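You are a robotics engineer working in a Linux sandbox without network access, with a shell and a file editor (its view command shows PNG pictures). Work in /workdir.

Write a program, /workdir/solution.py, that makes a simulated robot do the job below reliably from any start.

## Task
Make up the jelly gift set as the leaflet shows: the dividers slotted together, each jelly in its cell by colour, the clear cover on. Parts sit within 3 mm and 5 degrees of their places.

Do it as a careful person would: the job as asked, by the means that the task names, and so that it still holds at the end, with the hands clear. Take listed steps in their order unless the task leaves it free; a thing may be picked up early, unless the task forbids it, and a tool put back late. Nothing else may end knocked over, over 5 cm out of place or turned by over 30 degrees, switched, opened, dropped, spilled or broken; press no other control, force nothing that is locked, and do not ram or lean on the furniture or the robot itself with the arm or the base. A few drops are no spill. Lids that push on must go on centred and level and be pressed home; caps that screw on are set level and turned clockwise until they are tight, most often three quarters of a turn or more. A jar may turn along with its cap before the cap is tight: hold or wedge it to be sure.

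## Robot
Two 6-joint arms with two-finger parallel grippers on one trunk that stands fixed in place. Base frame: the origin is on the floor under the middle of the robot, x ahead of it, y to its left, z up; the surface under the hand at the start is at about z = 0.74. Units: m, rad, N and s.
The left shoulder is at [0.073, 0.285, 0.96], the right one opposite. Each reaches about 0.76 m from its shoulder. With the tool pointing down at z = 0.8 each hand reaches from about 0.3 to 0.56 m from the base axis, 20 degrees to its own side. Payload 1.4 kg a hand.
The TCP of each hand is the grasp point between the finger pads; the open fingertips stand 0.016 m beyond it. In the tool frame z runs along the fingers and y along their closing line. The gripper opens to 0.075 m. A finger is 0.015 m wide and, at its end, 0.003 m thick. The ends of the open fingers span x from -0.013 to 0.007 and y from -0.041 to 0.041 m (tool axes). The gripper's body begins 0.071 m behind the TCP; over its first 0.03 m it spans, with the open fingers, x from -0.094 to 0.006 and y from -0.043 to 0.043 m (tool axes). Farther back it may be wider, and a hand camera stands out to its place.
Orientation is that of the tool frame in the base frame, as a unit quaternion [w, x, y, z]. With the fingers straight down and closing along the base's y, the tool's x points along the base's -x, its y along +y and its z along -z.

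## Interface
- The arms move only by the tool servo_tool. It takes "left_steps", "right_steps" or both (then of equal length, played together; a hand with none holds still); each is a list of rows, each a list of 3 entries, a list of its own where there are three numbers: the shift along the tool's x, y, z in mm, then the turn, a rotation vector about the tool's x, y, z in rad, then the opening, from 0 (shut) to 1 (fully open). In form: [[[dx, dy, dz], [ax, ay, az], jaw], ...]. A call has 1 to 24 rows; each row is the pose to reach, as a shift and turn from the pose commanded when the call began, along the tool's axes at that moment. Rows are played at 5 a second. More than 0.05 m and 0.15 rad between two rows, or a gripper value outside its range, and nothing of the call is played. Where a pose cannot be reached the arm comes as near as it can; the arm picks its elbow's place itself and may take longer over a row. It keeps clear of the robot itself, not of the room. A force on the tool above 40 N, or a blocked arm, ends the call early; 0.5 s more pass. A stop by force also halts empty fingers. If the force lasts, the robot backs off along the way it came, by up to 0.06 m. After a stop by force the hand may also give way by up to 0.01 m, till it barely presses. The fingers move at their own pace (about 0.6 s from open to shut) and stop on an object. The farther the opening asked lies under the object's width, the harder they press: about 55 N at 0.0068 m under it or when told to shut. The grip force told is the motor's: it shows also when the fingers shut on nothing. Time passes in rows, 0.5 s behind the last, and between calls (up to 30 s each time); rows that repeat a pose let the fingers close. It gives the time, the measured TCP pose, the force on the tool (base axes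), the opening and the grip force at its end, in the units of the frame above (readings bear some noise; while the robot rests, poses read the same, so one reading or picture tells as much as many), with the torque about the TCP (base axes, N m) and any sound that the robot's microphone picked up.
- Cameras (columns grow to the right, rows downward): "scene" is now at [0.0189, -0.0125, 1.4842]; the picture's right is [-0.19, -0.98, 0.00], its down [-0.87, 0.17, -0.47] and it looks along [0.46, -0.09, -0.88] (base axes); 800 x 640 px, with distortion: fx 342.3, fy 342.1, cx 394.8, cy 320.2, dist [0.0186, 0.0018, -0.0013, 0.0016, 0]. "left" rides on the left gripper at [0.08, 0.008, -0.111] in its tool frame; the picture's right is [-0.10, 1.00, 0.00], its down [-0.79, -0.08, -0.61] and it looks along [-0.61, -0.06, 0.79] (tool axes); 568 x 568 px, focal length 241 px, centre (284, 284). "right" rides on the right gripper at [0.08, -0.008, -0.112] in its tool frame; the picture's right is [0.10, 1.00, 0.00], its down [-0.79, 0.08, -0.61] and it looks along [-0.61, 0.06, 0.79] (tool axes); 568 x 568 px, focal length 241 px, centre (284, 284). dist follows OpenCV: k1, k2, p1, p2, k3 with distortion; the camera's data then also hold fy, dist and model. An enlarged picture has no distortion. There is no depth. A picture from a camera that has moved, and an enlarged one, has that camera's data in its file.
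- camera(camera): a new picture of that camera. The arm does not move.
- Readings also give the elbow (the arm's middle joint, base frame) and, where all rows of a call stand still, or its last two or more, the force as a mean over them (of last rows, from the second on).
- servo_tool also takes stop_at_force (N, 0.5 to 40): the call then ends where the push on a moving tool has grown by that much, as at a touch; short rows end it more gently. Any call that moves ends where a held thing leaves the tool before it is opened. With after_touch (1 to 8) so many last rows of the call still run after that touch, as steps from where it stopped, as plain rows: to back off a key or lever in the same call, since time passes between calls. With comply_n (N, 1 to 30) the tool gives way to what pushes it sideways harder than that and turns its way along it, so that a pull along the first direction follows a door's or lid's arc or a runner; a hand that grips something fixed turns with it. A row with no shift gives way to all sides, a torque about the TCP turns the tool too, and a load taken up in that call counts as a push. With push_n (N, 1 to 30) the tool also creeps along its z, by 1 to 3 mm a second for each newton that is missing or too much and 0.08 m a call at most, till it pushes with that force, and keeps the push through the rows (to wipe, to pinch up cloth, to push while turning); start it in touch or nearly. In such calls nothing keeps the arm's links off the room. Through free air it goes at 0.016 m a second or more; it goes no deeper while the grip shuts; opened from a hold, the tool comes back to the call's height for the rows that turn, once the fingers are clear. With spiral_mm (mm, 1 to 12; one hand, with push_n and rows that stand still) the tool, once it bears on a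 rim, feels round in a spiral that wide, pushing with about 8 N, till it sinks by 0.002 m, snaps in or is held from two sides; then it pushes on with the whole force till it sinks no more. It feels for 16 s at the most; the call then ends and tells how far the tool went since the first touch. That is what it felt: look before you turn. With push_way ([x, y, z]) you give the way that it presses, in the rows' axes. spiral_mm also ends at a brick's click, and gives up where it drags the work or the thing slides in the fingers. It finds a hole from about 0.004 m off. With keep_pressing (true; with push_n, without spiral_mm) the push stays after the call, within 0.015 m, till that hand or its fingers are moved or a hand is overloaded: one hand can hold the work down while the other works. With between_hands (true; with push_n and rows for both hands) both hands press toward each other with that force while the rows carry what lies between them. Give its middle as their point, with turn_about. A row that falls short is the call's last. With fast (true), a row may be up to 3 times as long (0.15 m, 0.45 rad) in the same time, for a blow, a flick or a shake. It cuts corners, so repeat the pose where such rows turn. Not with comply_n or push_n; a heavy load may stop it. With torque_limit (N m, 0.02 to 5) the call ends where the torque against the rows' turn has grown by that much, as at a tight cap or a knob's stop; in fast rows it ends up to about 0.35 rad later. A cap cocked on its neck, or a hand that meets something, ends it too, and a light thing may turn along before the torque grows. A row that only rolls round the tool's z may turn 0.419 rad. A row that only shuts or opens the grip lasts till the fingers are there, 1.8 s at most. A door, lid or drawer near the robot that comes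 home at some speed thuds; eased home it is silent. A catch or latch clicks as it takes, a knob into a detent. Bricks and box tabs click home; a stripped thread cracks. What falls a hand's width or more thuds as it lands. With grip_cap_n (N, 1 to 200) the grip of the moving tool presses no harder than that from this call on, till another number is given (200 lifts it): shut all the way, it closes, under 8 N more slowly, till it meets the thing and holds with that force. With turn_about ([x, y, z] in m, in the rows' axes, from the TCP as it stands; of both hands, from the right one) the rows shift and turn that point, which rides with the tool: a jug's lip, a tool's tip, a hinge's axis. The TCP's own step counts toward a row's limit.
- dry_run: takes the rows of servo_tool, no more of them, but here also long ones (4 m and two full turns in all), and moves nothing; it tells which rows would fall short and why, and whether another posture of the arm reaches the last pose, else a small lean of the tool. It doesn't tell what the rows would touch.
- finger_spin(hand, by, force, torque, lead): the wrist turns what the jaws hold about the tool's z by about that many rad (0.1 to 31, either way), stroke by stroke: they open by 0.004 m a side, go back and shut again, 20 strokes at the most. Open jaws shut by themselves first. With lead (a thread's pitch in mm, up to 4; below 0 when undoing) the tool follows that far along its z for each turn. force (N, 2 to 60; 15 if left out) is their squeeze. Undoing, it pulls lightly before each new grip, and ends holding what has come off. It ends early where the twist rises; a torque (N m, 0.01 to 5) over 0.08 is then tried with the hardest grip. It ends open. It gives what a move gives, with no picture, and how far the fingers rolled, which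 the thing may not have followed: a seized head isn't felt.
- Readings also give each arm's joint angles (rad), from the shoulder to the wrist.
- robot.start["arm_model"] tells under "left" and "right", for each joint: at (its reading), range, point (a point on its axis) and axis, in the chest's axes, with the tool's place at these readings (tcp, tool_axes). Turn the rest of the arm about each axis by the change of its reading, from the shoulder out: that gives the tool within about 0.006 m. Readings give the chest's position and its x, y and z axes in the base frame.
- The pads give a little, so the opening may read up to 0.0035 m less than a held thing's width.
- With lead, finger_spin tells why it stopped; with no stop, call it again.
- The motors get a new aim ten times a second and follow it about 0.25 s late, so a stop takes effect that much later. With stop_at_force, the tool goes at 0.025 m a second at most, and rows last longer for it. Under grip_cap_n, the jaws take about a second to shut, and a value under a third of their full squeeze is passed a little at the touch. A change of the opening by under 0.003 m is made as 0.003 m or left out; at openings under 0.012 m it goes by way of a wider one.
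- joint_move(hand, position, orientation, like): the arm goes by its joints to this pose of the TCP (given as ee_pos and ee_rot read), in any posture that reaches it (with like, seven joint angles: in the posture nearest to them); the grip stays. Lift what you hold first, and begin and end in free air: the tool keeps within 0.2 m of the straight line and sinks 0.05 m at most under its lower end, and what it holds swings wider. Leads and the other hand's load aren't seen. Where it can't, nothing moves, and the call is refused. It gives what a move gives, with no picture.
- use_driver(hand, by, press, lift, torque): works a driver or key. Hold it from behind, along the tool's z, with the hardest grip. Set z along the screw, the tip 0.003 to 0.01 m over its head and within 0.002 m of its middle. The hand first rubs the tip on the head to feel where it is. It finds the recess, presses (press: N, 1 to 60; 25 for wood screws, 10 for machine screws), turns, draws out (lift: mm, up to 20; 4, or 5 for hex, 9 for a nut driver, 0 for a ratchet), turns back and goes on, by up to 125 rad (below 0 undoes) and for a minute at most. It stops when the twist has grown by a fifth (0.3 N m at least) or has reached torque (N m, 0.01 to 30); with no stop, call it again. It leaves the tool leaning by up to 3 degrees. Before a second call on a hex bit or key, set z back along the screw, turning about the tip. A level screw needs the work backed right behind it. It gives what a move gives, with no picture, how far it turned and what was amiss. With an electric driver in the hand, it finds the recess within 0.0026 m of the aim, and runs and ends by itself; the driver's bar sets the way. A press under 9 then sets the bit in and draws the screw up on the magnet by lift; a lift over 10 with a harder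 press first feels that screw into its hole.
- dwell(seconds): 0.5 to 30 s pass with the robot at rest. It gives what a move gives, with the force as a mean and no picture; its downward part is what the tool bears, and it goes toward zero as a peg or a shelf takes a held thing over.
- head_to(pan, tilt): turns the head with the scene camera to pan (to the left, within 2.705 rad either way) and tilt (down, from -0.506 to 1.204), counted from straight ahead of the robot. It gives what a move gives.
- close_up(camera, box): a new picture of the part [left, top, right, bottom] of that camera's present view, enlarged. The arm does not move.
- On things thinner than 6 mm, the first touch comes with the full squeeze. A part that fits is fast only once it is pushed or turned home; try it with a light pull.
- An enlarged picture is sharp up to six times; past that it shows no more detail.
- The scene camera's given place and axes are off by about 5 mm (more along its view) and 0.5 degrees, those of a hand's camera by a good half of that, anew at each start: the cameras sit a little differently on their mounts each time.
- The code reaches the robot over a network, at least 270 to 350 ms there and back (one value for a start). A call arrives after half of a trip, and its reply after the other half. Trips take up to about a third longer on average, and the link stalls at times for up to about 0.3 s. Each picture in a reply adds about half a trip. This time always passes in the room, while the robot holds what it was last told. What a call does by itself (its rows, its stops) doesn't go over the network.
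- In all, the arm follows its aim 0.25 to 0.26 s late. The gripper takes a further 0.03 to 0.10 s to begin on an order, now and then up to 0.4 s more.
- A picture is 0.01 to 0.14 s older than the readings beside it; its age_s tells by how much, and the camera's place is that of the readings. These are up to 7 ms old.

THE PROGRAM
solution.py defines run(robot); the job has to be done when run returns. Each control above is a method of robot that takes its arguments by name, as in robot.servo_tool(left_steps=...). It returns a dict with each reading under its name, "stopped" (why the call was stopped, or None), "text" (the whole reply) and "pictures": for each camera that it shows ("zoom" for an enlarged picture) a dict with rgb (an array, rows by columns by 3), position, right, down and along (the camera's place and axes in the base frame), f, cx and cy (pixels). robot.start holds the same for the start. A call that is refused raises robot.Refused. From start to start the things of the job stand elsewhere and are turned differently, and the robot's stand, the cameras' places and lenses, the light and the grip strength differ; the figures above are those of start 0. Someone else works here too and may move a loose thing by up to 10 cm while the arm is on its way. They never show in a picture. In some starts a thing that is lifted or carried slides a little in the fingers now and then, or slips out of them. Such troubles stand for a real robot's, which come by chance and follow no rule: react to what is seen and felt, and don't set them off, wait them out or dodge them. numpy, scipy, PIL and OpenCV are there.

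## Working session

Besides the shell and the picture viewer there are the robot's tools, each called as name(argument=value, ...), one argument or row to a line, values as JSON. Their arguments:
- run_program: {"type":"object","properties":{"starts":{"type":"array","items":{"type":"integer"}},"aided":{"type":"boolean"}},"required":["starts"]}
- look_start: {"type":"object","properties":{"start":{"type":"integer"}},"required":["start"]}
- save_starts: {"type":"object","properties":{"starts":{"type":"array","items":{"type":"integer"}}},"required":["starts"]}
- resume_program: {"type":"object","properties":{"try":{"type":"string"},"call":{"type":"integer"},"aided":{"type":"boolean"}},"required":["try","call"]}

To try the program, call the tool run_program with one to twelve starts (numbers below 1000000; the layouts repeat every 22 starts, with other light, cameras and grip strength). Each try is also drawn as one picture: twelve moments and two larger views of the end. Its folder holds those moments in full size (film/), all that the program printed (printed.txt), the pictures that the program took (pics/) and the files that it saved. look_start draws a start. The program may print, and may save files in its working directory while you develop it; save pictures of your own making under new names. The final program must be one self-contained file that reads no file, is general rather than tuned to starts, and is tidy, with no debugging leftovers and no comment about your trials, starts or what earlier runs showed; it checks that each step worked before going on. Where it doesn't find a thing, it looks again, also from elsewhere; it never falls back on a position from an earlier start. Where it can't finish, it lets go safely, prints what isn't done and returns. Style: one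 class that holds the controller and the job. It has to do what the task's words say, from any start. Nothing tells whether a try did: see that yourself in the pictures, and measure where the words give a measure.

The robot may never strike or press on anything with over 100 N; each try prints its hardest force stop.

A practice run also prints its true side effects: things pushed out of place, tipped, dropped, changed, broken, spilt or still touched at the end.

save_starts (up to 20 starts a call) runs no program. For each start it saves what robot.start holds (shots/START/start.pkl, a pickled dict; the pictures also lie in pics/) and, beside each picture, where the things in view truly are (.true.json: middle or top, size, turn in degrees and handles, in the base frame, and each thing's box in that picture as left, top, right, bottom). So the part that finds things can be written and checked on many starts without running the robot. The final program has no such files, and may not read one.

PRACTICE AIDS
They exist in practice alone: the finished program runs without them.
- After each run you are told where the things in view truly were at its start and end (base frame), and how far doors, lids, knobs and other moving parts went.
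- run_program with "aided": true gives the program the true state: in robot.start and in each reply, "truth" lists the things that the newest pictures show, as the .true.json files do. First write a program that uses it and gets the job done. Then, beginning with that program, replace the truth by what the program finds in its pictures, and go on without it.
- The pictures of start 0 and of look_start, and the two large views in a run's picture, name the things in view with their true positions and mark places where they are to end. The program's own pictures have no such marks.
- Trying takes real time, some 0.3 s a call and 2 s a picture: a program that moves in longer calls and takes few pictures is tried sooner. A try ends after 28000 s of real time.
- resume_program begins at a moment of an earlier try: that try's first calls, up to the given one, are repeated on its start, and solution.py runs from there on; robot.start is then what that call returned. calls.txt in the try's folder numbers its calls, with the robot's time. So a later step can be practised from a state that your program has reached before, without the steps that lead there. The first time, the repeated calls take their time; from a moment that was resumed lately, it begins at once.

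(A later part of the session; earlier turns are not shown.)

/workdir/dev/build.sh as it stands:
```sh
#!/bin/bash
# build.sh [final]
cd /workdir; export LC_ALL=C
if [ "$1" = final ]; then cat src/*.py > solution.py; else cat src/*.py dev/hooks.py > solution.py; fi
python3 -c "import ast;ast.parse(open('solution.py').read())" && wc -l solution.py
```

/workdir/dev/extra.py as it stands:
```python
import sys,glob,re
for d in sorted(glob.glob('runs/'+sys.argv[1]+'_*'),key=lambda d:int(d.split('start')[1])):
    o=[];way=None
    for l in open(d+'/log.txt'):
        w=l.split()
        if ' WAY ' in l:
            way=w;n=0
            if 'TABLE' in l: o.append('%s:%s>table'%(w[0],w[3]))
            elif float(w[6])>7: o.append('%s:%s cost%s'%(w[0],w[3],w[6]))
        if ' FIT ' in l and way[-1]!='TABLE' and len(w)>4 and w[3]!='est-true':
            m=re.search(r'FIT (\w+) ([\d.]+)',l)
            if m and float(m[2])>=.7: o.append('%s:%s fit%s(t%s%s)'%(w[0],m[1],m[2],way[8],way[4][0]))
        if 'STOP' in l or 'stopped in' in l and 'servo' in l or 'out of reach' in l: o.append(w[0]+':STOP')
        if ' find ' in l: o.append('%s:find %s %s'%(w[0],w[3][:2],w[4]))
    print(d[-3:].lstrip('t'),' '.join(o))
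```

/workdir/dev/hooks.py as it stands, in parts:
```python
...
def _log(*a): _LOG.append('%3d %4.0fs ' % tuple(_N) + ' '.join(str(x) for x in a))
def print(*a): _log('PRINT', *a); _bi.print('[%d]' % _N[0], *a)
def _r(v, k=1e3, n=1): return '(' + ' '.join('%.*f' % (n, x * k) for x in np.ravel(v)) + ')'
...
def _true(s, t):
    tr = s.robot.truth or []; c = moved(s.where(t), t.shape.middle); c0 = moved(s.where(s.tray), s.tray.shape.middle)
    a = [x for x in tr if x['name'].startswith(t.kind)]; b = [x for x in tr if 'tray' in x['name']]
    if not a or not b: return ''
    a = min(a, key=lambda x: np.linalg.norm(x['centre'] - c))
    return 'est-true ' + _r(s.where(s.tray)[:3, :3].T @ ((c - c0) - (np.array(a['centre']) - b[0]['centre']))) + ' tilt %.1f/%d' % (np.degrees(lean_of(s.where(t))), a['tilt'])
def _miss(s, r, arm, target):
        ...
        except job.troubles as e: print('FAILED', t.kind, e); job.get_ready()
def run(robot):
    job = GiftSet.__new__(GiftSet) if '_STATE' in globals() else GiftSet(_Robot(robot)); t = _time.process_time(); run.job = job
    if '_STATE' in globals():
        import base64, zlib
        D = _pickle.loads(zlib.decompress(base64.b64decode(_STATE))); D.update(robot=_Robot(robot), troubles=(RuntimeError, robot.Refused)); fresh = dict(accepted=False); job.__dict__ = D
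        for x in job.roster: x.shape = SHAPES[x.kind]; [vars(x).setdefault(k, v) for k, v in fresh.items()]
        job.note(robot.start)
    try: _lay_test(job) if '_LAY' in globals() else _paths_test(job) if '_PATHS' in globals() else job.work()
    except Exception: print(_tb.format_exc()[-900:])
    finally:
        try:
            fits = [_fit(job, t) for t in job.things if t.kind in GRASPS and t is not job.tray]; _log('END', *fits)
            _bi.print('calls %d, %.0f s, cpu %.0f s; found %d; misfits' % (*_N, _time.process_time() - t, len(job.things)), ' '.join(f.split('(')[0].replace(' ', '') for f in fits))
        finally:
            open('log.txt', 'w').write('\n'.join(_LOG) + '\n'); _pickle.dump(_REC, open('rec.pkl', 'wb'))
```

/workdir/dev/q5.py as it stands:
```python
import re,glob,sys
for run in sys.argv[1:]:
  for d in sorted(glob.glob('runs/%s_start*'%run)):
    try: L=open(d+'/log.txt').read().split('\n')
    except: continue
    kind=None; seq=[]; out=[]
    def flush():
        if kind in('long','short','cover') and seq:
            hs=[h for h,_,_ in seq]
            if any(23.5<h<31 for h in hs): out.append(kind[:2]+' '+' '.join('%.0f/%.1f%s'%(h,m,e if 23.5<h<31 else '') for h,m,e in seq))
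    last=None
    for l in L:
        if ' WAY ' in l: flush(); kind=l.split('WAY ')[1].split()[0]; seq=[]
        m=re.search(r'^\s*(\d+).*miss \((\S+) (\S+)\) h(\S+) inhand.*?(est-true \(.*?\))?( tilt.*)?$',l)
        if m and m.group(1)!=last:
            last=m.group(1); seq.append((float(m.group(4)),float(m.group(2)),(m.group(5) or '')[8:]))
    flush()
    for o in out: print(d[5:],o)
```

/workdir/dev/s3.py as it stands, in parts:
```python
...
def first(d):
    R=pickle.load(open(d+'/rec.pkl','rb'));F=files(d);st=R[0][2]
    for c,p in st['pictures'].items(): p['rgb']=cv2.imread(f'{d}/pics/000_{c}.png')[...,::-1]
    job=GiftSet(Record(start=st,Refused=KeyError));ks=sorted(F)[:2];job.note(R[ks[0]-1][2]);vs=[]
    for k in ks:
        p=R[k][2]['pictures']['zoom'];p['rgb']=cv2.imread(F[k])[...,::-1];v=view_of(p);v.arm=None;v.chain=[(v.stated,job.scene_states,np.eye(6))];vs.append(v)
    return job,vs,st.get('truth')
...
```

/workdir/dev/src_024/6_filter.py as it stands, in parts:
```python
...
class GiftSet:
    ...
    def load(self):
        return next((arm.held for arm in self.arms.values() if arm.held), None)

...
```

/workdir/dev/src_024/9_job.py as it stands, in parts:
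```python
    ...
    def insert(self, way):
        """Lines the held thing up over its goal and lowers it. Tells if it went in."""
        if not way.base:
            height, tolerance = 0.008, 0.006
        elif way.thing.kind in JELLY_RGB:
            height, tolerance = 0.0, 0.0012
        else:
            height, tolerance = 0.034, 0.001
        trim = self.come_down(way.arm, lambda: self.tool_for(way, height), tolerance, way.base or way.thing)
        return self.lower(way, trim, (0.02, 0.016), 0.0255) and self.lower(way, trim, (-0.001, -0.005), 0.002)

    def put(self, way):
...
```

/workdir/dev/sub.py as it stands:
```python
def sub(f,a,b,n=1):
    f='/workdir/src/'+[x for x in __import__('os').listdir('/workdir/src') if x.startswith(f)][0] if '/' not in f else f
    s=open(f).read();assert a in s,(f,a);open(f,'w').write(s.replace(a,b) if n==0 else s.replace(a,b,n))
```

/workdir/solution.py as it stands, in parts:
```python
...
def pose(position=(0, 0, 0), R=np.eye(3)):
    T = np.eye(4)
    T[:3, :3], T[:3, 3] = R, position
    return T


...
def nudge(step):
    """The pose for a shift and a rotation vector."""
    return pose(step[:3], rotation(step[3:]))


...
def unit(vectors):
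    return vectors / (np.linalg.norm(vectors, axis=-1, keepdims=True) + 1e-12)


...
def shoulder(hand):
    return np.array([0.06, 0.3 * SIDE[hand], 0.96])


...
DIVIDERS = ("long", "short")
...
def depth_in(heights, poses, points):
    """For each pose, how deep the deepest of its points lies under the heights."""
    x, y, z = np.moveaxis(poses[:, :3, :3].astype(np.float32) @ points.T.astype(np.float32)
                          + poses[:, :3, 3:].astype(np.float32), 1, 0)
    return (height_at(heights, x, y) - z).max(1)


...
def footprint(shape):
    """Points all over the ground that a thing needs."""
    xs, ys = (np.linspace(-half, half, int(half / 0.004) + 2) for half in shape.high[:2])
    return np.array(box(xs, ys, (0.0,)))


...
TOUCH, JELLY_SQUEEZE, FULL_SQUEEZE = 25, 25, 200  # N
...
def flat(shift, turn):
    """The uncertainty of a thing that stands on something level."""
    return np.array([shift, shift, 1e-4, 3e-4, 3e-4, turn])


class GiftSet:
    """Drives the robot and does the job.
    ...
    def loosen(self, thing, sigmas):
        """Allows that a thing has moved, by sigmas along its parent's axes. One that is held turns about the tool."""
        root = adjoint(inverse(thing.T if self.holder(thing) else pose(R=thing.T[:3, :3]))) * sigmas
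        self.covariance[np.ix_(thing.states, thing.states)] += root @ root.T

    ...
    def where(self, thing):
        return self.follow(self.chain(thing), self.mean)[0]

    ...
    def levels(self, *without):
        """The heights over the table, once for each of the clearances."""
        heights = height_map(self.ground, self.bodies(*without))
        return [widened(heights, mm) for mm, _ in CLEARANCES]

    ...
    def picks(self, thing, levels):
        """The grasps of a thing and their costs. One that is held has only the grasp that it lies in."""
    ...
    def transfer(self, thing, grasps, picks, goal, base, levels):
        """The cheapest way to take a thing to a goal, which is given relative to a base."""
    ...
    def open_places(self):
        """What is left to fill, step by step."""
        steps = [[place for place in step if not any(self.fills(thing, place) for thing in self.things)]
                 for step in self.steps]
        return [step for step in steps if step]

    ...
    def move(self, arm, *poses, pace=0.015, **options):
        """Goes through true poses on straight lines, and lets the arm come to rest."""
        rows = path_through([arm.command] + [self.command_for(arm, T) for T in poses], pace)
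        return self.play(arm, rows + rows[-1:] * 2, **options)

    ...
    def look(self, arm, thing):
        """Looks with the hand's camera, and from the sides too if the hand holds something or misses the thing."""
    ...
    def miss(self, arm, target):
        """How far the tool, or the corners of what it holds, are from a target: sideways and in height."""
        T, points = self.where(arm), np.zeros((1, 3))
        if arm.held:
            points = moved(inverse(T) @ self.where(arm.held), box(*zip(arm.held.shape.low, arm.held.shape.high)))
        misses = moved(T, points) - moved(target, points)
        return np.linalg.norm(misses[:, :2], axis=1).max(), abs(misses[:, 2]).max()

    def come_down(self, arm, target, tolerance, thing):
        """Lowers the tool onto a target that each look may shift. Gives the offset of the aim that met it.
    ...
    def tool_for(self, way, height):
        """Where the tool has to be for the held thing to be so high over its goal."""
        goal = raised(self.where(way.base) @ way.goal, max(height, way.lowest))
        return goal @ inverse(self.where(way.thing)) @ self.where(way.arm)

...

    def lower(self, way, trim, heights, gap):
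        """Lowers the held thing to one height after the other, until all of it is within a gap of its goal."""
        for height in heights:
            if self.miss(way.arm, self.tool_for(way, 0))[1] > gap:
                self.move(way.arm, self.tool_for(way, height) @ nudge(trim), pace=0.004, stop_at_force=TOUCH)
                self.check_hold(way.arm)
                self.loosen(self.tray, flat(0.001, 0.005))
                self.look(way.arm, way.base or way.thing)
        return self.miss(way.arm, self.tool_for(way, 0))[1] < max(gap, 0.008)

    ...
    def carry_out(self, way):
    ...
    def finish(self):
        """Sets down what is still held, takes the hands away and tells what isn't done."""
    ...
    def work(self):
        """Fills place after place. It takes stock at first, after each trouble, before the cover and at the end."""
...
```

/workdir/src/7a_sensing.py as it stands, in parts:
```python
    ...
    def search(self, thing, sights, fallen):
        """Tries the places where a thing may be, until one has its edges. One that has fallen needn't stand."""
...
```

```bash
cd /workdir && python3 dev/check.py 024; python3 dev/extra.py 024 | cut -c1-260; python3 dev/q5.py 024 | grep -v " 1[4-8]/" | cut -c1-200; cat dev/check.py
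```

```text
024_start66 15 jellies max 2.3 2.1 med 1.0 dividers 1.1 tilt 0 | ways 19
024_start67 15 jellies max 2.1 1.9 med 1.1 dividers 1.0 tilt 0 | ways 22
024_start68 15 jellies max 1.4 1.3 med 0.9 dividers 1.2 tilt 0 | ways 21
024_start69 15 jellies max 2.0 1.8 med 0.9 dividers 0.7 tilt 0 | ways 21
024_start70 15 jellies max 1.7 1.2 med 0.9 dividers 0.4 tilt 0 | ways 19
024_start71 15 jellies max 1.7 1.6 med 1.1 dividers 1.4 tilt 0 | ways 20
024_start72 15 jellies max 2.9 1.9 med 1.1 dividers 1.3 tilt 0 | ways 19
024_start73 15 jellies max 1.9 1.8 med 1.4 dividers 1.4 tilt 0 | ways 18
024_start74 15 jellies max 2.1 1.2 med 0.9 dividers 1.2 tilt 0 | ways 18
024_start75 15 jellies max 1.7 1.7 med 1.2 dividers 1.0 tilt 0 | ways 21
024_start76 15 jellies max 2.6 1.8 med 1.1 dividers 0.9 tilt 0 | ways 19
024_start77 15 jellies max 2.0 1.9 med 1.2 dividers 0.6 tilt 0 | ways 19
66 
67 33:tray>table 236:STOP 244:find or 75 244:orange>table 269:orange>table
68 33:tray>table 226:or fit0.89(t25l) 362:STOP 370:find re 1
69 34:tray>table 419:pi fit0.79(t25r) 514:STOP 522:find co 1 522:find co 4
70 33:tray>table
71 31:tray>table 205:find pi 1
72 264:STOP 272:find or 1 275:find gr 1
73 
74 
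75 30:tray>table
76 407:find pi 1
77 242:pi fit0.81(t50r)
024_start66 lo 35/1.7 35/1.2 25/0.9 (0.5 0.4 -0.2) -0/0.5
024_start66 sh 35/0.9 25/1.5 (-0.7 0.5 0.1)
024_start67 sh 36/1.0 35/1.4 35/1.3 25/1.7 (0.1 0.9 0.1) 21/6.5 2/0.6 -0/1.3
024_start71 lo 35/0.8 24/0.8 (0.6 -0.4 -0.5) 0/0.5
024_start75 sh 33/0.2 25/4.7 (0.1 4.0 0.1)
024_start75 sh 36/1.8 35/1.1 25/1.4 (0.1 0.1 0.2)
024_start76 sh 35/0.7 25/1.3 (-0.7 -0.2 0.2) 23/1.5 -0/0.5
024_start77 lo 36/0.4 24/0.4 (-0.3 0.1 -0.0) 1/0.7
024_start77 sh 36/0.9 25/1.0 (-0.1 -0.1 0.4) 23/1.0 37/1.6 34/1.1 21/0.9 0/0.4
# true end errors (mm) in the tray's frame, from the last truths of an aided run
import pickle,sys,glob,numpy as np
P=(("orange","purple","green","pink"),("yellow","red","red","yellow"),("pink","green","purple","orange"))
pl=[(c,(j-1.5)*54,(1-i)*54,768) for i,r in enumerate(P) for j,c in enumerate(r)]+[('long',0,y,760) for y in(27,-27)]+[('short',x,0,760) for x in(-54,0,54)]
for d in sorted(glob.glob('runs/'+sys.argv[1]+'_*'),key=lambda d:int(d.split('start')[1])):
    R=pickle.load(open(d+'/rec.pkl','rb'));T=[r['truth'] for n,k,r in R if r.get('truth') and r['pictures']][-6:]
    tray=[t for tr in T for t in tr if 'tray' in t['name']][-1];a=np.radians(tray['yaw']);M=np.array([[np.cos(a),np.sin(a)],[-np.sin(a),np.cos(a)]]);E={}
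    for tr in T:
        for t in tr:
            p=np.r_[M@(np.array(t['centre'][:2])-tray['centre'][:2]),t['centre'][2]]*1e3;c=[q for q in pl if t['name'].startswith(q[0])]
            if c: q=min(c,key=lambda q:np.linalg.norm(p-q[1:]));E[q]=(np.linalg.norm(p-q[1:]),t['tilt'])
    j=sorted(e[0] for q,e in E.items() if q[3]==768)
    print(d[5:],len(E),'jellies max %.1f %.1f med %.1f'%(j[-1],j[-2],np.median(j)),'dividers %.1f'%max(e[0] for q,e in E.items() if q[3]==760),'tilt',max(e[1] for e in E.values()),'| ways',open(d+'/log.txt').read().count(' WAY '))
```

```bash
cd /workdir && W=170 dev/L 024_start69 503 532 | grep -v "servo . 2[0-9].*w75"; for d in runs/01[78]_* runs/022_* runs/024_*; do grep "WAY cover" $d/log.txt | head -1 | awk -v d=${d#runs/} '{printf "%s %s t%s ", d, $5, $9}'; grep -A6 "WAY cover" $d/log.txt | grep -o " w[0-9.]* " | sed -n 3p | tr -d '\n'; grep -A10 "WAY cover" $d/log.txt | grep -q STOP && echo -n SLIP; echo -n "; "; done | sed 's/_start/:/g; s/right/r/g; s/left/l/g'
```

```text
504 SURVEY missing []
504 WAY cover left cost 2.8 tilt 30 from (592 322 812) to (510 12 746) 
505 servo l 19 (-33.7 39.0 363.8) F(-3 0 -1) w61.7 
506 see l co84
507 servo l 13 (20.1 0.0 35.1) F(-0 -1 2) w61.7 
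508 see l co84
508 miss (2.0 0.6)
509 servo l 7 (-0.7 1.6 0.7) F(-3 -0 0) w61.7 
510 see l co84
510 miss (0.3 0.1)
511 servo l 1 (0.0 0.0 -0.0) F(-4 -1 0) w45.8 
512 see l co*85
513 servo l 7 (-30.5 -0.1 -53.9) F(0 -1 -3) w45.8 
514 servo l 22 (169.3 -256.1 -99.9) F(3 -0 1) w0.0 STOP7 the held thing left the t
514 PRINT the left arm was stopped on its way: STOP7 the held thing left the t
515 servo l 1 (0.0 0.0 0.0) F(1 0 -0) w12.0 
516 servo l 7 (-19.3 -0.3 -34.9) F(-2 0 -1) w12.0 
517 servo l 21 (59.9 244.2 -258.8) F(1 2 1) w12.0 
522 find cover 1 [0, 1, 60] (605 268 775) 
522 find cover 4 [81, 80, 79] (587 259 793) 
522 SURVEY missing []
522 WAY cover left cost 2.0 tilt 48 from (585 269 826) to (510 13 746) 
523 servo l 18 (-54.4 -15.4 362.4) F(6 2 1) w29.0 
524 see l tr63 co82 or'33 or'40 pu'29 pu'38 gr'22 gr'26 ye'41 re'23 re'31
525 servo l 12 (28.3 2.9 28.9) F(-3 0 1) w29.0 
526 see l tr40 co70 or'25 or'36 pu'34 gr'26 gr'37 pi'42 pi'20 ye'4 ye'28 re'10 re'28
526 miss (1.4 1.0)
527 servo l 1 (0.0 0.0 0.0) F(0 0 0) w13.4 
528 see l tr44 co*69 or'24 or'38 pu'44 pu'37 gr'30 gr'39 pi'42 pi'21 ye'4 ye'20 re'5 re'22
529 servo l 5 (-32.9 -1.8 -28.7) F(-1 -0 -2) w13.4 
530 servo l 22 (-142.2 -150.7 157.9) F(2 -1 -2) w13.4 
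017:26 l t35  w45.8 ; 017:28 l t35  w13.4 ; 017:29 l t35  w45.8 ; 017:30 r t60  w29.5 ; 017:36 l t55  w13.5 ; 017:37 l t35  w29.7 ; 017:38 l t35  w45.6 ; 017:39 l t50  w13.5 ; 017:40 l t40  w29.3 ; 017:41 l t30  w13.4 ; 017:42 l t25  w13.5 ; 017:43 l t30  w29.2 ; 018:44 l t30  w45.9 ; 018:45 l t45  w13.6 ; 018:46 l t35  w13.5 ; 018:47 l t40  w13.4 ; 018:48 l t35  w45.8 ; 018:49 l t40  w13.3 ; 018:50 l t35  w28.9 ; ; 018:52 r t60  w29.8 ; 018:53 l t40  w45.8 ; 018:54 l t40  w13.6 ; 018:55 l t35  w29.2 ; 022:48 l t40  w45.8 ; 022:51 l t35  w45.8 ; 022:56 l t60 ; 022:57 l t50  w45.8 ; 022:58 l t55  w61.9 ; 022:59 l t40  w13.5 ; 022:60 l t40  w45.9 ; 022:61 l t55  w13.4 ; 022:62 l t30  w45.8 ; 022:63 l t35  w13.4 ; 022:64 l t45  w13.5 ; 022:65 l t35  w29.1 ; 024:66 l t35  w45.8 ; 024:67 l t45  w29.4 ; 024:68 l t30  w29.4 ; 024:69 l t30  w61.7 ; 024:70 l t35  w45.9 ; 024:71 l t40  w13.7 ; 024:72 l t35  w13.4 ; 024:73 l t35  w45.8 ; 024:74 l t60  w61.9 ; 024:75 l t45  w45.9 ; 024:76 l t45  w13.4 ; 024:77 l t40  w29.3 ; 
```

```bash
cd /workdir && python3 - <<'E'
import pickle
R=pickle.load(open('runs/024_start72/rec.pkl','rb'))
T=[r['truth'] for n,k,r in R if r.get('truth') and r['pictures']][-1]
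print(T[0]); print(T[7])
E
grep "FIT\|END" runs/024_start72/log.txt | cut -c1-900 | sed 's/est-true/et/'
```

```text
{'name': 'wooden gift tray', 'centre': [0.543, -0.026, 0.757], 'size': [0.239, 0.185, 0.034], 'yaw': 169.0, 'tilt': 0, 'foot_top_z': [0.74, 0.774]}
{'name': 'purple jelly', 'centre': [0.559, -0.084, 0.768], 'size': [0.045, 0.045, 0.044], 'yaw': -102.0, 'tilt': 0, 'foot_top_z': [0.746, 0.79]}
 70  136s   FIT lo 0.10(-0.0 -0.2 0.1)0.5 et (-0.8 0.1 0.1) tilt 0.5/0
 99  186s   FIT lo 0.46(-0.0 0.7 0.2)2.3 et (-0.4 1.2 0.2) tilt 2.3/0
134  236s   FIT sh 0.16(0.0 0.1 -0.0)0.8 et (0.2 -0.9 -0.0) tilt 0.8/0
161  276s   FIT sh 0.32(-0.0 0.2 0.6)1.6 et (-0.2 -0.0 0.6) tilt 1.6/0
189  322s   FIT sh 0.14(0.1 0.1 -0.4)0.7 et (-0.1 -0.0 -0.4) tilt 0.7/0
213  368s   FIT pi 0.25(0.6 0.4 0.1)0.1 et (-0.5 -0.9 0.1) tilt 0.1/0
234  407s   FIT gr 0.29(-0.1 -0.9 0.1)0.2 et (-0.7 0.1 0.1) tilt 0.2/0
256  444s   FIT pu 0.27(-0.7 -0.3 0.1)0.3 et (141.6 255.7 6.2) tilt 0.3/0
298  519s   FIT or 0.33(0.6 -0.8 0.2)0.3 et (-0.1 0.3 0.2) tilt 0.3/0
321  557s   FIT ye 0.24(-0.3 -0.6 0.1)0.2 et (-0.9 0.3 0.2) tilt 0.3/0
341  590s   FIT re 0.55(-1.0 -1.3 0.2)0.4 et (-0.7 -0.2 0.3) tilt 0.4/0
360  626s   FIT re 0.41(-0.7 -1.0 0.2)0.5 et (-0.4 0.1 0.2) tilt 0.5/0
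383  664s   FIT ye 0.14(0.1 -0.4 0.2)0.3 et (-0.7 0.6 0.2) tilt 0.4/0
403  698s   FIT or 0.43(-0.9 -0.9 0.2)0.3 et (160.2 -108.2 0.2) tilt 0.4/0
421  729s   FIT pu 0.28(-0.6 -0.5 0.2)0.4 et (-0.1 -0.5 0.2) tilt 0.5/0
444  766s   FIT gr 0.19(-0.1 0.5 0.2)0.4 et (-0.6 0.3 0.1) tilt 0.4/0
472  815s   FIT pi 0.50(1.4 0.5 0.2)0.4 et (-1.2 0.0 0.1) tilt 0.4/0
516  886s   FIT co 0.26(0.4 0.7 0.1)0.1 
520  894s END co 0.22(0.2 0.6 0.0)0.0 sh 0.22(0.5 0.5 0.0)0.1 sh 0.15(0.4 0.1 0.1)0.0 sh 0.06(0.2 0.0 0.1)0.1 lo 0.02(-0.0 0.0 -0.0)0.1 lo 0.05(0.0 -0.1 -0.1)0.1 or 0.46(0.9 -1.0 0.2)0.9 or 0.56(-1.6 -0.6 0.2)0.2 pu 0.32(-0.9 -0.3 0.1)0.8 pu 0.41(-1.0 -0.6 0.4)0.8 gr 0.46(-0.6 -1.2 0.3)0.6 gr 0.23(-0.2 0.6 0.2)0.7 pi 0.61(1.7 0.7 0.2)0.8 pi 0.13(0.2 0.1 0.3)0.7 ye 0.27(0.2 -0.7 0.3)0.8 ye 0.40(-0.8 -0.9 0.2)0.2 re 0.51(-1.0 -1.2 0.3)0.8 re 0.68(-1.4 -1.5 0.3)0.5
```

```bash
cd /workdir && cat > dev/q6.py <<'E'
import pickle,sys,glob,re,numpy as np
P=(("orange","purple","green","pink"),("yellow","red","red","yellow"),("pink","green","purple","orange"))
fin=[];first=[];et=[];cm=[]
for run in sys.argv[1:]:
  for d in sorted(glob.glob('runs/'+run+'_*')):
    L=open(d+'/log.txt').read().split('\n');end=[l for l in L if ' END ' in l][-1]
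    F=re.findall(r'(or|pu|gr|pi|ye|re) (\S+?)\((\S+) (\S+) (\S+?)\)',end)
    if max(float(f[1]) for f in F)>1.5: continue
    fin+=[(float(f[2]),float(f[3])) for f in F];e=[]
    for l in L:
        m=re.search(r'FIT (or|pu|gr|pi|ye|re) (\S+?)\((\S+) (\S+) (\S+?)\)\S+ est-true \((\S+) (\S+) (\S+)\)',l)
        if m and float(m[2])<3:
            first.append((float(m[3]),float(m[4])))
            if abs(float(m[6]))+abs(float(m[7]))<8: e.append((float(m[6]),float(m[7])))
    e=np.array(e);et+=list(e-e.mean(0));cm.append(e.mean(0))
for n,a in(('final',fin),('first',first)):
    a=np.array(a);r=np.hypot(*a.T);print(n,len(a),'mean',a.mean(0).round(2),'sd',a.std(0).round(2),'pct',np.percentile(r,[50,75,90,95,98,99,100]).round(2))
print('within-start est-true sd',np.std(et,axis=0).round(2),'common mode sd',np.std(cm,axis=0).round(2),'mean',np.mean(cm,axis=0).round(2))
E
python3 dev/q6.py 018 022 024
```

```text
final 420 mean [ 0.17 -0.22] sd [0.74 0.7 ] pct [0.92 1.25 1.58 1.8  2.01 2.12 2.26]
first 435 mean [ 0.26 -0.28] sd [0.67 0.64] pct [0.81 1.17 1.49 1.7  2.09 2.41 3.22]
within-start est-true sd [0.68 0.86] common mode sd [0.29 0.33] mean [ 0.02 -0.15]
```

```bash
cd /workdir && cat > dev/q7.py <<'E'
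import pickle,sys,glob,re,numpy as np
P=(("orange","purple","green","pink"),("yellow","red","red","yellow"),("pink","green","purple","orange"))
pl=[(c,(j-1.5)*54,(1-i)*54) for i,r in enumerate(P) for j,c in enumerate(r)]
A=[];B=[]
for run in sys.argv[1:]:
  for d in sorted(glob.glob('runs/'+run+'_*')):
    R=pickle.load(open(d+'/rec.pkl','rb'));tr=[r['truth'] for n,k,r in R if r.get('truth') and r['pictures']][-1]
    end=[l for l in open(d+'/log.txt') if ' END ' in l][-1]
    F=re.findall(r'(or|pu|gr|pi|ye|re) (\S+?)\((\S+) (\S+) (\S+?)\)',end)
    if max(float(f[1]) for f in F)>1.5: continue
    tray=[t for t in tr if 'tray' in t['name']][-1];a=np.radians((tray['yaw']+51.6+90)%180-90-51.6);M=np.array([[np.cos(a),np.sin(a)],[-np.sin(a),np.cos(a)]])
    rows=[]
    for t in tr:
        if 'jelly' in t['name']:
            p=M@(np.array(t['centre'][:2])-tray['centre'][:2])*1e3;q=min((q for q in pl if t['name'].startswith(q[0])),key=lambda q:np.linalg.norm(p-q[1:]))
            e=p-q[1:];c=[np.array([float(f[2]),float(f[3])]) for f in F if f[0]==q[0][:2]]
            rows.append((*q[1:],*e,*c[0],*c[1]))
    A+=rows
A=np.array(A);e=A[:,2:4];print(len(A),'true mean',e.mean(0).round(2),'sd',e.std(0).round(2),'pct',np.percentile(np.hypot(*e.T),[50,75,90,95,98,99,100]).round(2))
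for y in (54,0,-54): print([tuple(e[(A[:,0]==x)&(A[:,1]==y)].mean(0).round(1).tolist()) for x in (-81,-27,27,81)])
E
python3 dev/q7.py 018 022 024
```

```text
350 true mean [ 0.15 -0.1 ] sd [0.82 0.76] pct [0.99 1.41 1.71 1.9  2.05 2.09 2.85]
[(0.2, -0.4), (-0.2, -0.1), (0.0, -0.2), (-0.2, -0.0)]
[(0.3, -0.1), (0.2, -0.3), (0.0, -0.1), (-0.2, -0.1)]
[(0.6, -0.0), (0.7, -0.0), (0.2, 0.1), (-0.1, 0.4)]
```

```bash
cd /workdir && cat > dev/q8.py <<'E'
import re,glob,sys,pickle,numpy as np
rows=[]
for run in sys.argv[1:]:
  for d in sorted(glob.glob('runs/%s_start*'%run)):
    L=open(d+'/log.txt').read().split('\n');R=pickle.load(open(d+'/rec.pkl','rb'));seq=[];last=None;kind=None
    for l in L:
        if ' WAY ' in l: kind,hand=l.split('WAY ')[1].split()[:2];seq.append(None)
        m=re.search(r'^\s*(\d+).*miss \((\S+) (\S+)\) h(\S+) inhand',l)
        if m and m[1]!=last and kind in('long','short'): last=m[1];seq.append((int(m[1]),float(m[4]),kind,hand))
    def off(s):
        k,h,kind,hand=s;tr=sum((R[j][2].get('truth') or [] for j in(k,k-1,k-2)),[])
        tray=[t for t in tr if 'tray' in t['name']];dv=[t for t in tr if t['name'].startswith(kind) and t['centre'][2]>.77]
        if not tray or not dv: return None
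        a=np.radians(tray[0]['yaw']);M=np.array([[np.cos(a),np.sin(a)],[-np.sin(a),np.cos(a)]]);c=np.array(dv[0]['centre'][:2]);p=M@(c-tray[0]['centre'][:2])*1e3
        q=min([(0,27),(0,-27)] if kind=='long' else [(-54,0),(0,0),(54,0)],key=lambda q:np.linalg.norm(p-q));e=M.T@(p-q)
        o=c-(0.06,0.3 if hand=='left' else -0.3);o/=np.linalg.norm(o);return e@o,e@(-o[1],o[0])
    for i in range(len(seq)-1):
        a,b=seq[i:i+2];c=seq[i+2] if i+2<len(seq) else None
        if a and b and a[1]>30 and b[1]<27.5:
            res='free' if b[1]<23 else 'second' if c and c[1]<20.5 else 'jam'
            if off(a) and off(b): rows.append((a[2],res,*off(a),*off(b)))
for kind in('long','short'):
  for res in('free','second','jam'):
    A=np.array([r[2:] for r in rows if r[:2]==(kind,res)])
    if len(A): print(kind,res,len(A),'above out/side',A[:,:2].mean(0).round(2),'sd',A[:,:2].std(0).round(2),'after',np.median(A[:,2:],0).round(2),'sd',A[:,2:].std(0).round(2))
E
python3 dev/q8.py 017 018 022 024
```

```text
long free 69 above out/side [ 0.   -0.09] sd [0.59 0.67] after [-0.   -0.04] sd [0.52 0.49]
long second 24 above out/side [-0.02 -0.03] sd [0.68 0.63] after [ 0.25 -0.  ] sd [0.46 0.57]
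long jam 5 above out/side [-0.03  0.39] sd [0.61 0.69] after [1.3  0.16] sd [0.34 0.32]
short free 97 above out/side [-0.09  0.02] sd [0.61 0.62] after [0. 0.] sd [0.47 0.42]
short second 46 above out/side [0.16 0.12] sd [1.08 0.83] after [0.57 0.  ] sd [0.79 0.63]
short jam 16 above out/side [ 0.22 -0.08] sd [0.5  0.64] after [1.16 0.09] sd [0.49 0.46]
```

```bash
cd /workdir && cat > /tmp/e3.py <<'E'
exec(open('dev/sub.py').read())
sub('9','''    def lower(self, way, trim, heights, gap):
        """Lowers the held thing to one height after the other, until all of it is within a gap of its goal."""
        for height in heights:
            if self.miss(way.arm, self.tool_for(way, 0))[1] > gap:
                self.move(way.arm, self.tool_for(way, height) @ nudge(trim), pace=0.004, stop_at_force=TOUCH)
''','''    def lower(self, way, trim, heights, gap, backs=(0, 0)):
        """Lowers the held thing to one height after the other, until all of it is within a gap of its goal.

        An arm that presses down also pushes away from its shoulder, so the aim can be drawn back."""
        for height, back in zip(heights, backs):
            if self.miss(way.arm, self.tool_for(way, 0))[1] > gap:
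                aim = self.tool_for(way, height) @ nudge(trim)
                aim[:2, 3] += back * unit((shoulder(way.arm.hand) - aim[:3, 3])[:2])
                self.move(way.arm, aim, pace=0.004, stop_at_force=TOUCH)
''')
sub('dev/hooks.py','''def run(robot):
''','''def _press_test(job):
    insert = GiftSet.insert; backs = [(0, 0), (0.0015, 0.003), (0.003, 0.006)]
    def tests(s, way):
        t = way.thing; s.setbacks.clear()
        while t.kind in DIVIDERS and way.base is s.tray and vars(t).setdefault('tests', 0) < (9 if t.kind == 'short' else 6):
            t.tests += 1; trim = s.come_down(way.arm, lambda: s.tool_for(way, 0.034), 0.001, s.tray); T = s.where(s.tray)
            _log('TEST', t.kind, t.tests % 3); s.lower(way, trim, (0.02, 0.016), 0.0255, backs[t.tests % 3]); _log('DONE', _r((s.where(s.tray) - T)[:2, 3]))
            s.move(way.arm, s.tool_for(way, 0.046)); s.loosen(s.tray, flat(0.001, 0.005)); s.look(way.arm, s.tray)
        return insert(s, way)
    GiftSet.insert = tests; GiftSet.closed = lambda s: len(s.open_places()) <= 4; globals()['print'] = lambda *a: _log('PRINT', *a)
    job.work()
    job.tray.home = pose((-0.06, -0.045, 0)) @ job.tray.home; levels = job.levels(job.tray, *(t for t in job.things if t.parent is job.tray))
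    for dx, dy in ((-0.065, 0), (-0.05, 0.05), (-0.05, -0.05), (0, 0.07)):
        goal = pose((dx + 0.06, dy + 0.045, 0)) @ job.tray.home
        way = job.transfer(job.tray, *job.picks(job.tray, job.levels(job.tray)), goal, None, levels)
        if way.cost < 20 and depth_in(levels[1], goal[None], footprint(job.tray.shape))[0] < 0.01: job.carry_out(way); job.finish(); break
def run(robot):
''')
sub('dev/hooks.py',"else job.work()","else _press_test(job) if '_PRESS' in globals() else job.work()")
E
python3 /tmp/e3.py && dev/build.sh && echo "_PRESS=1" >> solution.py
```

```text
1627 solution.py
```

run_program(
  starts=[64,66,75,77],
  aided=true,
)

```text
start 64: the program ran to its end; ended at 1036 s after 738 calls; force stops 0; side effects: none; picture: runs/025_start64/film.png
truly, at the start (base frame, m): wooden gift tray middle [0.533, 0.014, 0.757], turned -93.0 degrees; long divider middle [0.312, -0.032, 0.762], turned -106.0 degrees; long divider middle [0.346, -0.041, 0.762], turned -106.0 degrees; short divider middle [0.295, 0.307, 0.762], turned -94.0 degrees; short divider middle [0.331, 0.304, 0.762], turned -94.0 degrees; short divider middle [0.367, 0.301, 0.762], turned -94.0 degrees; orange jelly middle [0.291, -0.221, 0.762], turned -89.0 degrees; purple jelly middle [0.365, -0.194, 0.762], turned -86.0 degrees; green jelly middle [0.628, -0.194, 0.762], turned 42.0 degrees; pink jelly middle [0.334, -0.307, 0.762], turned -55.0 degrees; yellow jelly middle [0.634, -0.3, 0.762], turned -135.0 degrees; red jelly middle [0.539, -0.291, 0.762], turned -66.0 degrees; red jelly middle [0.372, -0.387, 0.762], turned -98.0 degrees; yellow jelly middle [0.446, -0.365, 0.762], turned -55.0 degrees; pink jelly middle [0.544, -0.182,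 0.762], turned -93.0 degrees; green jelly middle [0.357, -0.468, 0.762], turned -35.0 degrees
truly, at the end (base frame, m): wooden gift tray middle [0.478, 0.011, 0.757], turned -92.0 degrees; long divider middle [0.505, 0.01, 0.76], turned -92.0 degrees; long divider middle [0.451, 0.012, 0.76], turned -92.0 degrees; short divider middle [0.48, 0.065, 0.76], turned 178.0 degrees; short divider middle [0.478, 0.011, 0.76], turned 178.0 degrees; short divider middle [0.476, -0.043, 0.76], turned 178.0 degrees; orange jelly middle [0.291, -0.221, 0.762], turned -89.0 degrees; purple jelly middle [0.365, -0.194, 0.762], turned -86.0 degrees; green jelly middle [0.628, -0.194, 0.762], turned 42.0 degrees; pink jelly middle [0.334, -0.307, 0.762], turned -55.0 degrees; yellow jelly middle [0.634, -0.3, 0.762], turned -135.0 degrees; red jelly middle [0.539, -0.291, 0.762], turned -66.0 degrees; red jelly middle [0.372, -0.387, 0.762], turned -98.0 degrees; yellow jelly middle [0.446, -0.365, 0.762], turned -55.0 degrees; pink jelly middle [0.544, -0.182, 0.762], turned -93.0 degrees; green jelly middle [0.357, -0.468, 0.762], turned -35.0 degrees
calls 738, 1036 s, cpu 213 s; found 21; misfits co96.20 sh0.13 sh0.28 sh0.11 lo0.17 lo0.13 or67.05 or149.42 pu63.05 pu71.39 gr161.10 gr67.34 pi101.85 pi37.09 ye98.87 ye93.69 re128.64 re94.33

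start 66: the program ran to its end; ended at 1102 s after 812 calls; force stops 0; side effects: none; picture: runs/025_start66/film.png
truly, at the start (base frame, m): wooden gift tray middle [0.502, -0.044, 0.757], turned -88.0 degrees; long divider middle [0.313, -0.007, 0.762], turned -106.0 degrees; long divider middle [0.348, -0.017, 0.762], turned -106.0 degrees; short divider middle [0.287, 0.225, 0.762], turned -93.0 degrees; short divider middle [0.323, 0.223, 0.762], turned -93.0 degrees; short divider middle [0.359, 0.221, 0.762], turned -93.0 degrees; orange jelly middle [0.293, -0.324, 0.762], turned -162.0 degrees; purple jelly middle [0.354, -0.224, 0.762], turned -70.0 degrees; green jelly middle [0.572, -0.207, 0.762], turned -87.0 degrees; pink jelly middle [0.337, -0.397, 0.762], turned -96.0 degrees; yellow jelly middle [0.642, -0.363, 0.762], turned -149.0 degrees; red jelly middle [0.65, -0.15, 0.762], turned -72.0 degrees; red jelly middle [0.454, -0.479, 0.762], turned -89.0 degrees; yellow jelly middle [0.482, -0.409, 0.762], turned -88.0 degrees; pink jelly middle [0.468, -0.259, 0.762], turned -85.0 degrees; green jelly middle [0.355, -0.467, 0.762], turned 99.0 degrees
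truly, at the end (base frame, m): wooden gift tray middle [0.526, -0.038, 0.757], turned -87.0 degrees; long divider middle [0.553, -0.037, 0.76], turned 93.0 degrees; long divider middle [0.499, -0.039, 0.76], turned -87.0 degrees; short divider middle [0.526, -0.038, 0.76], turned -177.0 degrees; short divider middle [0.524, 0.016, 0.76], turned 3.0 degrees; short divider middle [0.529, -0.092, 0.76], turned -177.0 degrees; orange jelly middle [0.293, -0.324, 0.762], turned -162.0 degrees; purple jelly middle [0.354, -0.224, 0.762], turned -70.0 degrees; green jelly middle [0.572, -0.207, 0.762], turned -87.0 degrees; pink jelly middle [0.337, -0.397, 0.762], turned -96.0 degrees; yellow jelly middle [0.642, -0.363, 0.762], turned -149.0 degrees; red jelly middle [0.65, -0.15, 0.762], turned -72.0 degrees; red jelly middle [0.454, -0.479, 0.762], turned -89.0 degrees; yellow jelly middle [0.482, -0.409, 0.762], turned -88.0 degrees; pink jelly middle [0.468, -0.259, 0.762], turned -85.0 degrees; green jelly middle [0.355, -0.467, 0.762], turned 99.0 degrees
calls 812, 1102 s, cpu 243 s; found 21; misfits co91.88 sh0.10 sh0.06 sh0.16 lo0.16 lo0.13 or90.90 or116.02 pu90.44 pu65.46 gr154.59 gr48.51 pi124.53 pi61.28 ye97.95 ye89.62 re140.16 re49.80

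start 75: the program ran to its end; ended at 968 s after 751 calls; force stops 0; side effects: none; picture: runs/025_start75/film.png
truly, at the start (base frame, m): wooden gift tray middle [0.565, -0.095, 0.757], turned -82.0 degrees; long divider middle [0.376, -0.012, 0.762], turned -79.0 degrees; long divider middle [0.411, -0.005, 0.762], turned -79.0 degrees; short divider middle [0.361, 0.219, 0.762], turned -73.0 degrees; short divider middle [0.395, 0.23, 0.762], turned -73.0 degrees; short divider middle [0.429, 0.24, 0.762], turned -73.0 degrees; orange jelly middle [0.423, -0.383, 0.762], turned -96.0 degrees; purple jelly middle [0.401, -0.23, 0.762], turned -94.0 degrees; green jelly middle [0.642, -0.327, 0.762], turned -6.0 degrees; pink jelly middle [0.341, -0.415, 0.762], turned -76.0 degrees; yellow jelly middle [0.704, -0.507, 0.762], turned -125.0 degrees; red jelly middle [0.633, -0.412, 0.762], turned 88.0 degrees; red jelly middle [0.488, -0.532, 0.762], turned 22.0 degrees; yellow jelly middle [0.629, -0.477, 0.762], turned -93.0 degrees; pink jelly middle [0.476, -0.29, 0.762], turned -76.0 degrees; green jelly middle [0.401, -0.499, 0.762], turned -110.0 degrees
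truly, at the end (base frame, m): wooden gift tray middle [0.528, -0.061, 0.757], turned -97.0 degrees; long divider middle [0.555, -0.064, 0.76], turned -97.0 degrees; long divider middle [0.501, -0.058, 0.76], turned -97.0 degrees; short divider middle [0.528, -0.061, 0.76], turned -7.0 degrees; short divider middle [0.522, -0.115, 0.76], turned -7.0 degrees; short divider middle [0.534, -0.007, 0.76], turned -7.0 degrees; orange jelly middle [0.423, -0.383, 0.762], turned -96.0 degrees; purple jelly middle [0.401, -0.23, 0.762], turned -94.0 degrees; green jelly middle [0.642, -0.327, 0.762], turned -6.0 degrees; pink jelly middle [0.341, -0.415, 0.762], turned -76.0 degrees; yellow jelly middle [0.704, -0.507, 0.762], turned -125.0 degrees; red jelly middle [0.633, -0.412, 0.762], turned 88.0 degrees; red jelly middle [0.488, -0.532, 0.762], turned 22.0 degrees; yellow jelly middle [0.629, -0.477, 0.762], turned -93.0 degrees; pink jelly middle [0.476, -0.29, 0.762], turned -76.0 degrees; green jelly middle [0.401, -0.499, 0.762], turned -110.0 degrees
calls 751, 968 s, cpu 214 s; found 21; misfits co96.82 sh0.12 sh0.21 sh0.10 lo0.09 lo0.10 or143.56 or83.69 pu109.04 pu54.78 gr147.42 gr80.71 pi117.77 pi57.30 ye117.85 ye136.97 re148.74 re114.16

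start 77: the program ran to its end; ended at 1119 s after 852 calls; force stops 0; side effects: none; picture: runs/025_start77/film.png
truly, at the start (base frame, m): wooden gift tray middle [0.536, -0.053, 0.757], turned -18.0 degrees; long divider middle [0.304, -0.025, 0.762], turned -96.0 degrees; long divider middle [0.34, -0.029, 0.762], turned -96.0 degrees; short divider middle [0.283, 0.21, 0.762], turned -92.0 degrees; short divider middle [0.319, 0.209, 0.762], turned -92.0 degrees; short divider middle [0.355, 0.208, 0.762], turned -92.0 degrees; orange jelly middle [0.324, -0.318, 0.762], turned -82.0 degrees; purple jelly middle [0.322, -0.226, 0.762], turned -113.0 degrees; green jelly middle [0.608, -0.276, 0.762], turned 122.0 degrees; pink jelly middle [0.318, -0.424, 0.762], turned -94.0 degrees; yellow jelly middle [0.684, -0.313, 0.762], turned 1.0 degrees; red jelly middle [0.532, -0.312, 0.762], turned -69.0 degrees; red jelly middle [0.457, -0.481, 0.762], turned -126.0 degrees; yellow jelly middle [0.456, -0.397, 0.762], turned -92.0 degrees; pink jelly middle [0.453, -0.239, 0.762], turned 0.0 degrees; green jelly middle [0.387, -0.419, 0.762], turned 92.0 degrees
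truly, at the end (base frame, m): wooden gift tray middle [0.485, -0.112, 0.757], turned -17.0 degrees; long divider middle [0.477, -0.138, 0.76], turned 163.0 degrees; long divider middle [0.493, -0.086, 0.76], turned -17.0 degrees; short divider middle [0.536, -0.128, 0.76], turned -107.0 degrees; short divider middle [0.433, -0.096, 0.76], turned -107.0 degrees; short divider middle [0.485, -0.112, 0.76], turned -107.0 degrees; orange jelly middle [0.324, -0.318, 0.762], turned -82.0 degrees; purple jelly middle [0.322, -0.226, 0.762], turned -113.0 degrees; green jelly middle [0.608, -0.276, 0.762], turned 122.0 degrees; pink jelly middle [0.318, -0.424, 0.762], turned -94.0 degrees; yellow jelly middle [0.684, -0.313, 0.762], turned 1.0 degrees; red jelly middle [0.532, -0.312, 0.762], turned -69.0 degrees; red jelly middle [0.457, -0.481, 0.762], turned -126.0 degrees; yellow jelly middle [0.456, -0.397, 0.762], turned -92.0 degrees; pink jelly middle [0.453, -0.239, 0.762], turned 0.0 degrees; green jelly middle [0.387, -0.419, 0.762], turned 92.0 degrees
calls 852, 1119 s, cpu 254 s; found 21; misfits co127.40 sh0.11 sh0.09 sh0.09 lo0.08 lo0.19 or91.08 or85.91 pu60.57 pu56.35 gr90.03 gr68.04 pi39.04 pi98.02 ye94.06 ye71.88 re121.69 re64.40
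```

```bash
cd /workdir && cat > dev/q9.py <<'E'
import re,glob,sys,collections,numpy as np
C=collections.defaultdict(collections.Counter);S=collections.defaultdict(list)
for d in sorted(glob.glob('runs/%s_start*'%sys.argv[1])):
    cur=None
    for l in open(d+'/log.txt'):
        if ' TEST ' in l: cur=tuple(l.split()[-2:]);n=0
        elif cur and ' servo ' in l: n+=1
        elif cur and ' miss ' in l: up=float(re.search(r'miss \(\S+ (\S+)\)',l)[1])
        elif cur and ' DONE ' in l:
            C[cur]['jam' if up>25.5 else 'free' if n==1 else 'second']+=1;S[cur].append(np.hypot(*map(float,re.findall(r'-?\d+\.\d',l.split('DONE')[1]))));cur=None
        elif cur and ' PRINT ' in l: C[cur]['lost%d'%n]+=1;cur=None
for k in sorted(C): print(k,dict(C[k]),'tray shift med/max',np.median(S[k]).round(1),np.max(S[k]).round(1))
E
python3 dev/q9.py 025
```

```text
('long', '0') {'free': 15, 'second': 1} tray shift med/max 0.1 1.2
('long', '1') {'free': 16} tray shift med/max 0.2 1.3
('long', '2') {'free': 13, 'second': 1, 'jam': 2} tray shift med/max 0.6 3.4
('short', '0') {'free': 22, 'second': 11, 'jam': 2, 'lost2': 1} tray shift med/max 0.2 6.7
('short', '1') {'free': 31, 'second': 5} tray shift med/max 0.2 3.1
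('short', '2') {'free': 36} tray shift med/max 0.3 0.8
```

```bash
cd /workdir && cat > /tmp/e4.py <<'E'
exec(open('dev/sub.py').read())
sub('9','''    def lower(self, way, trim, heights, gap, backs=(0, 0)):
        """Lowers the held thing to one height after the other, until all of it is within a gap of its goal.

        An arm that presses down also pushes away from its shoulder, so the aim can be drawn back."""
        for height, back in zip(heights, backs):
''','''    def lower(self, way, trim, heights, gap, back=0.0):
        """Lowers the held thing to one height after the other, until all of it is within a gap of its goal.

        An arm that presses down also pushes away from its shoulder; each aim is drawn back against that."""
        for count, height in enumerate(heights, 1):
''')
sub('9','aim[:2, 3] += back *','aim[:2, 3] += count * back *')
sub('9','''        return self.lower(way, trim, (0.02, 0.016), 0.0255) and self.lower(way, trim, (-0.001, -0.005), 0.002)
''','''        entered = self.lower(way, trim, (0.02, 0.016), 0.0255, back=0.0018 if way.thing.kind in DIVIDERS else 0.0)
        return entered and self.lower(way, trim, (-0.001, -0.005), 0.002)
''')
s=open('dev/hooks.py').read()
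s=s[:s.index('def _press_test')]+s[s.index('def run(robot)'):]
open('dev/hooks.py','w').write(s.replace("else _press_test(job) if '_PRESS' in globals() else job.work()","else job.work()"))
E
python3 /tmp/e4.py && dev/build.sh && rm -rf dev/src_025 && cp -r src dev/src_025; cat dev/l1.py; ls /tmp/snap_*
```

```text
1612 solution.py
# lying jelly: can it be stood up?
exec(open('/workdir/dev/off.py').read())
rng=np.random.default_rng(int(sys.argv[1]));out=[]
for n in range(int(sys.argv[2])):
    job,v,tr=snap('018_start51',336);job.ground=BARE_TABLE
    for x in job.roster: x.accepted=False
    t=[x for x in job.things if x.kind=='red' and x.parent is None][0];H=widened(job.levels(t)[0],30)
    while True:
        x,y,a=rng.uniform(.3,.68),rng.uniform(-.5,-.1),rng.uniform(0,360)
        T=upright(x,y,TABLE,np.radians(a))@ON_ITS_SIDE;c=moved(T,t.shape.middle)
        if height_at(H,c[0],c[1])<TABLE+.001: break
    job.restate(t,T,flat(.001,.01));o='%.2f %.2f lid%4.0f:'%(x,y,a);t0=time.time()
    for step in range(3):
        w=job.detour(t)
        if np.isinf(w.cost): o+=' NONE';break
        P=job.where(t)@w.grip;o+=' [%s c%.0f pick%.0f a%.0f %s]'%(w.arm.hand[0],w.cost,np.degrees(np.arccos(-P[2,2])),np.degrees(np.arccos(-w.grip[2,2])),'lie' if lean_of(w.goal)>1 else 'up')
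        job.restate(t,w.goal,flat(.001,.01))
        if lean_of(w.goal)<1: break
    print(o,'%.0fs'%(time.time()-t0))
/tmp/snap_012_start0.pkl
/tmp/snap_012_start13.pkl
/tmp/snap_014_start0.pkl
/tmp/snap_014_start3.pkl
/tmp/snap_015_start23.pkl
/tmp/snap_015_start24.pkl
/tmp/snap_015_start26.pkl
/tmp/snap_015_start27.pkl
/tmp/snap_015_start28.pkl
/tmp/snap_015_start29.pkl
/tmp/snap_015_start30.pkl
/tmp/snap_015_start31.pkl
/tmp/snap_015_start32.pkl
/tmp/snap_015_start33.pkl
/tmp/snap_015_start34.pkl
/tmp/snap_015_start35.pkl
/tmp/snap_016_start23.pkl
/tmp/snap_016_start26.pkl
/tmp/snap_016_start28.pkl
/tmp/snap_016_start29.pkl
/tmp/snap_016_start30.pkl
/tmp/snap_016_start33.pkl
/tmp/snap_016_start35.pkl
/tmp/snap_017_start37.pkl
/tmp/snap_017_start38.pkl
/tmp/snap_017_start40.pkl
/tmp/snap_017_start41.pkl
/tmp/snap_017_start42.pkl
/tmp/snap_018_start48.pkl
/tmp/snap_018_start51.pkl
/tmp/snap_020_start51.pkl
```

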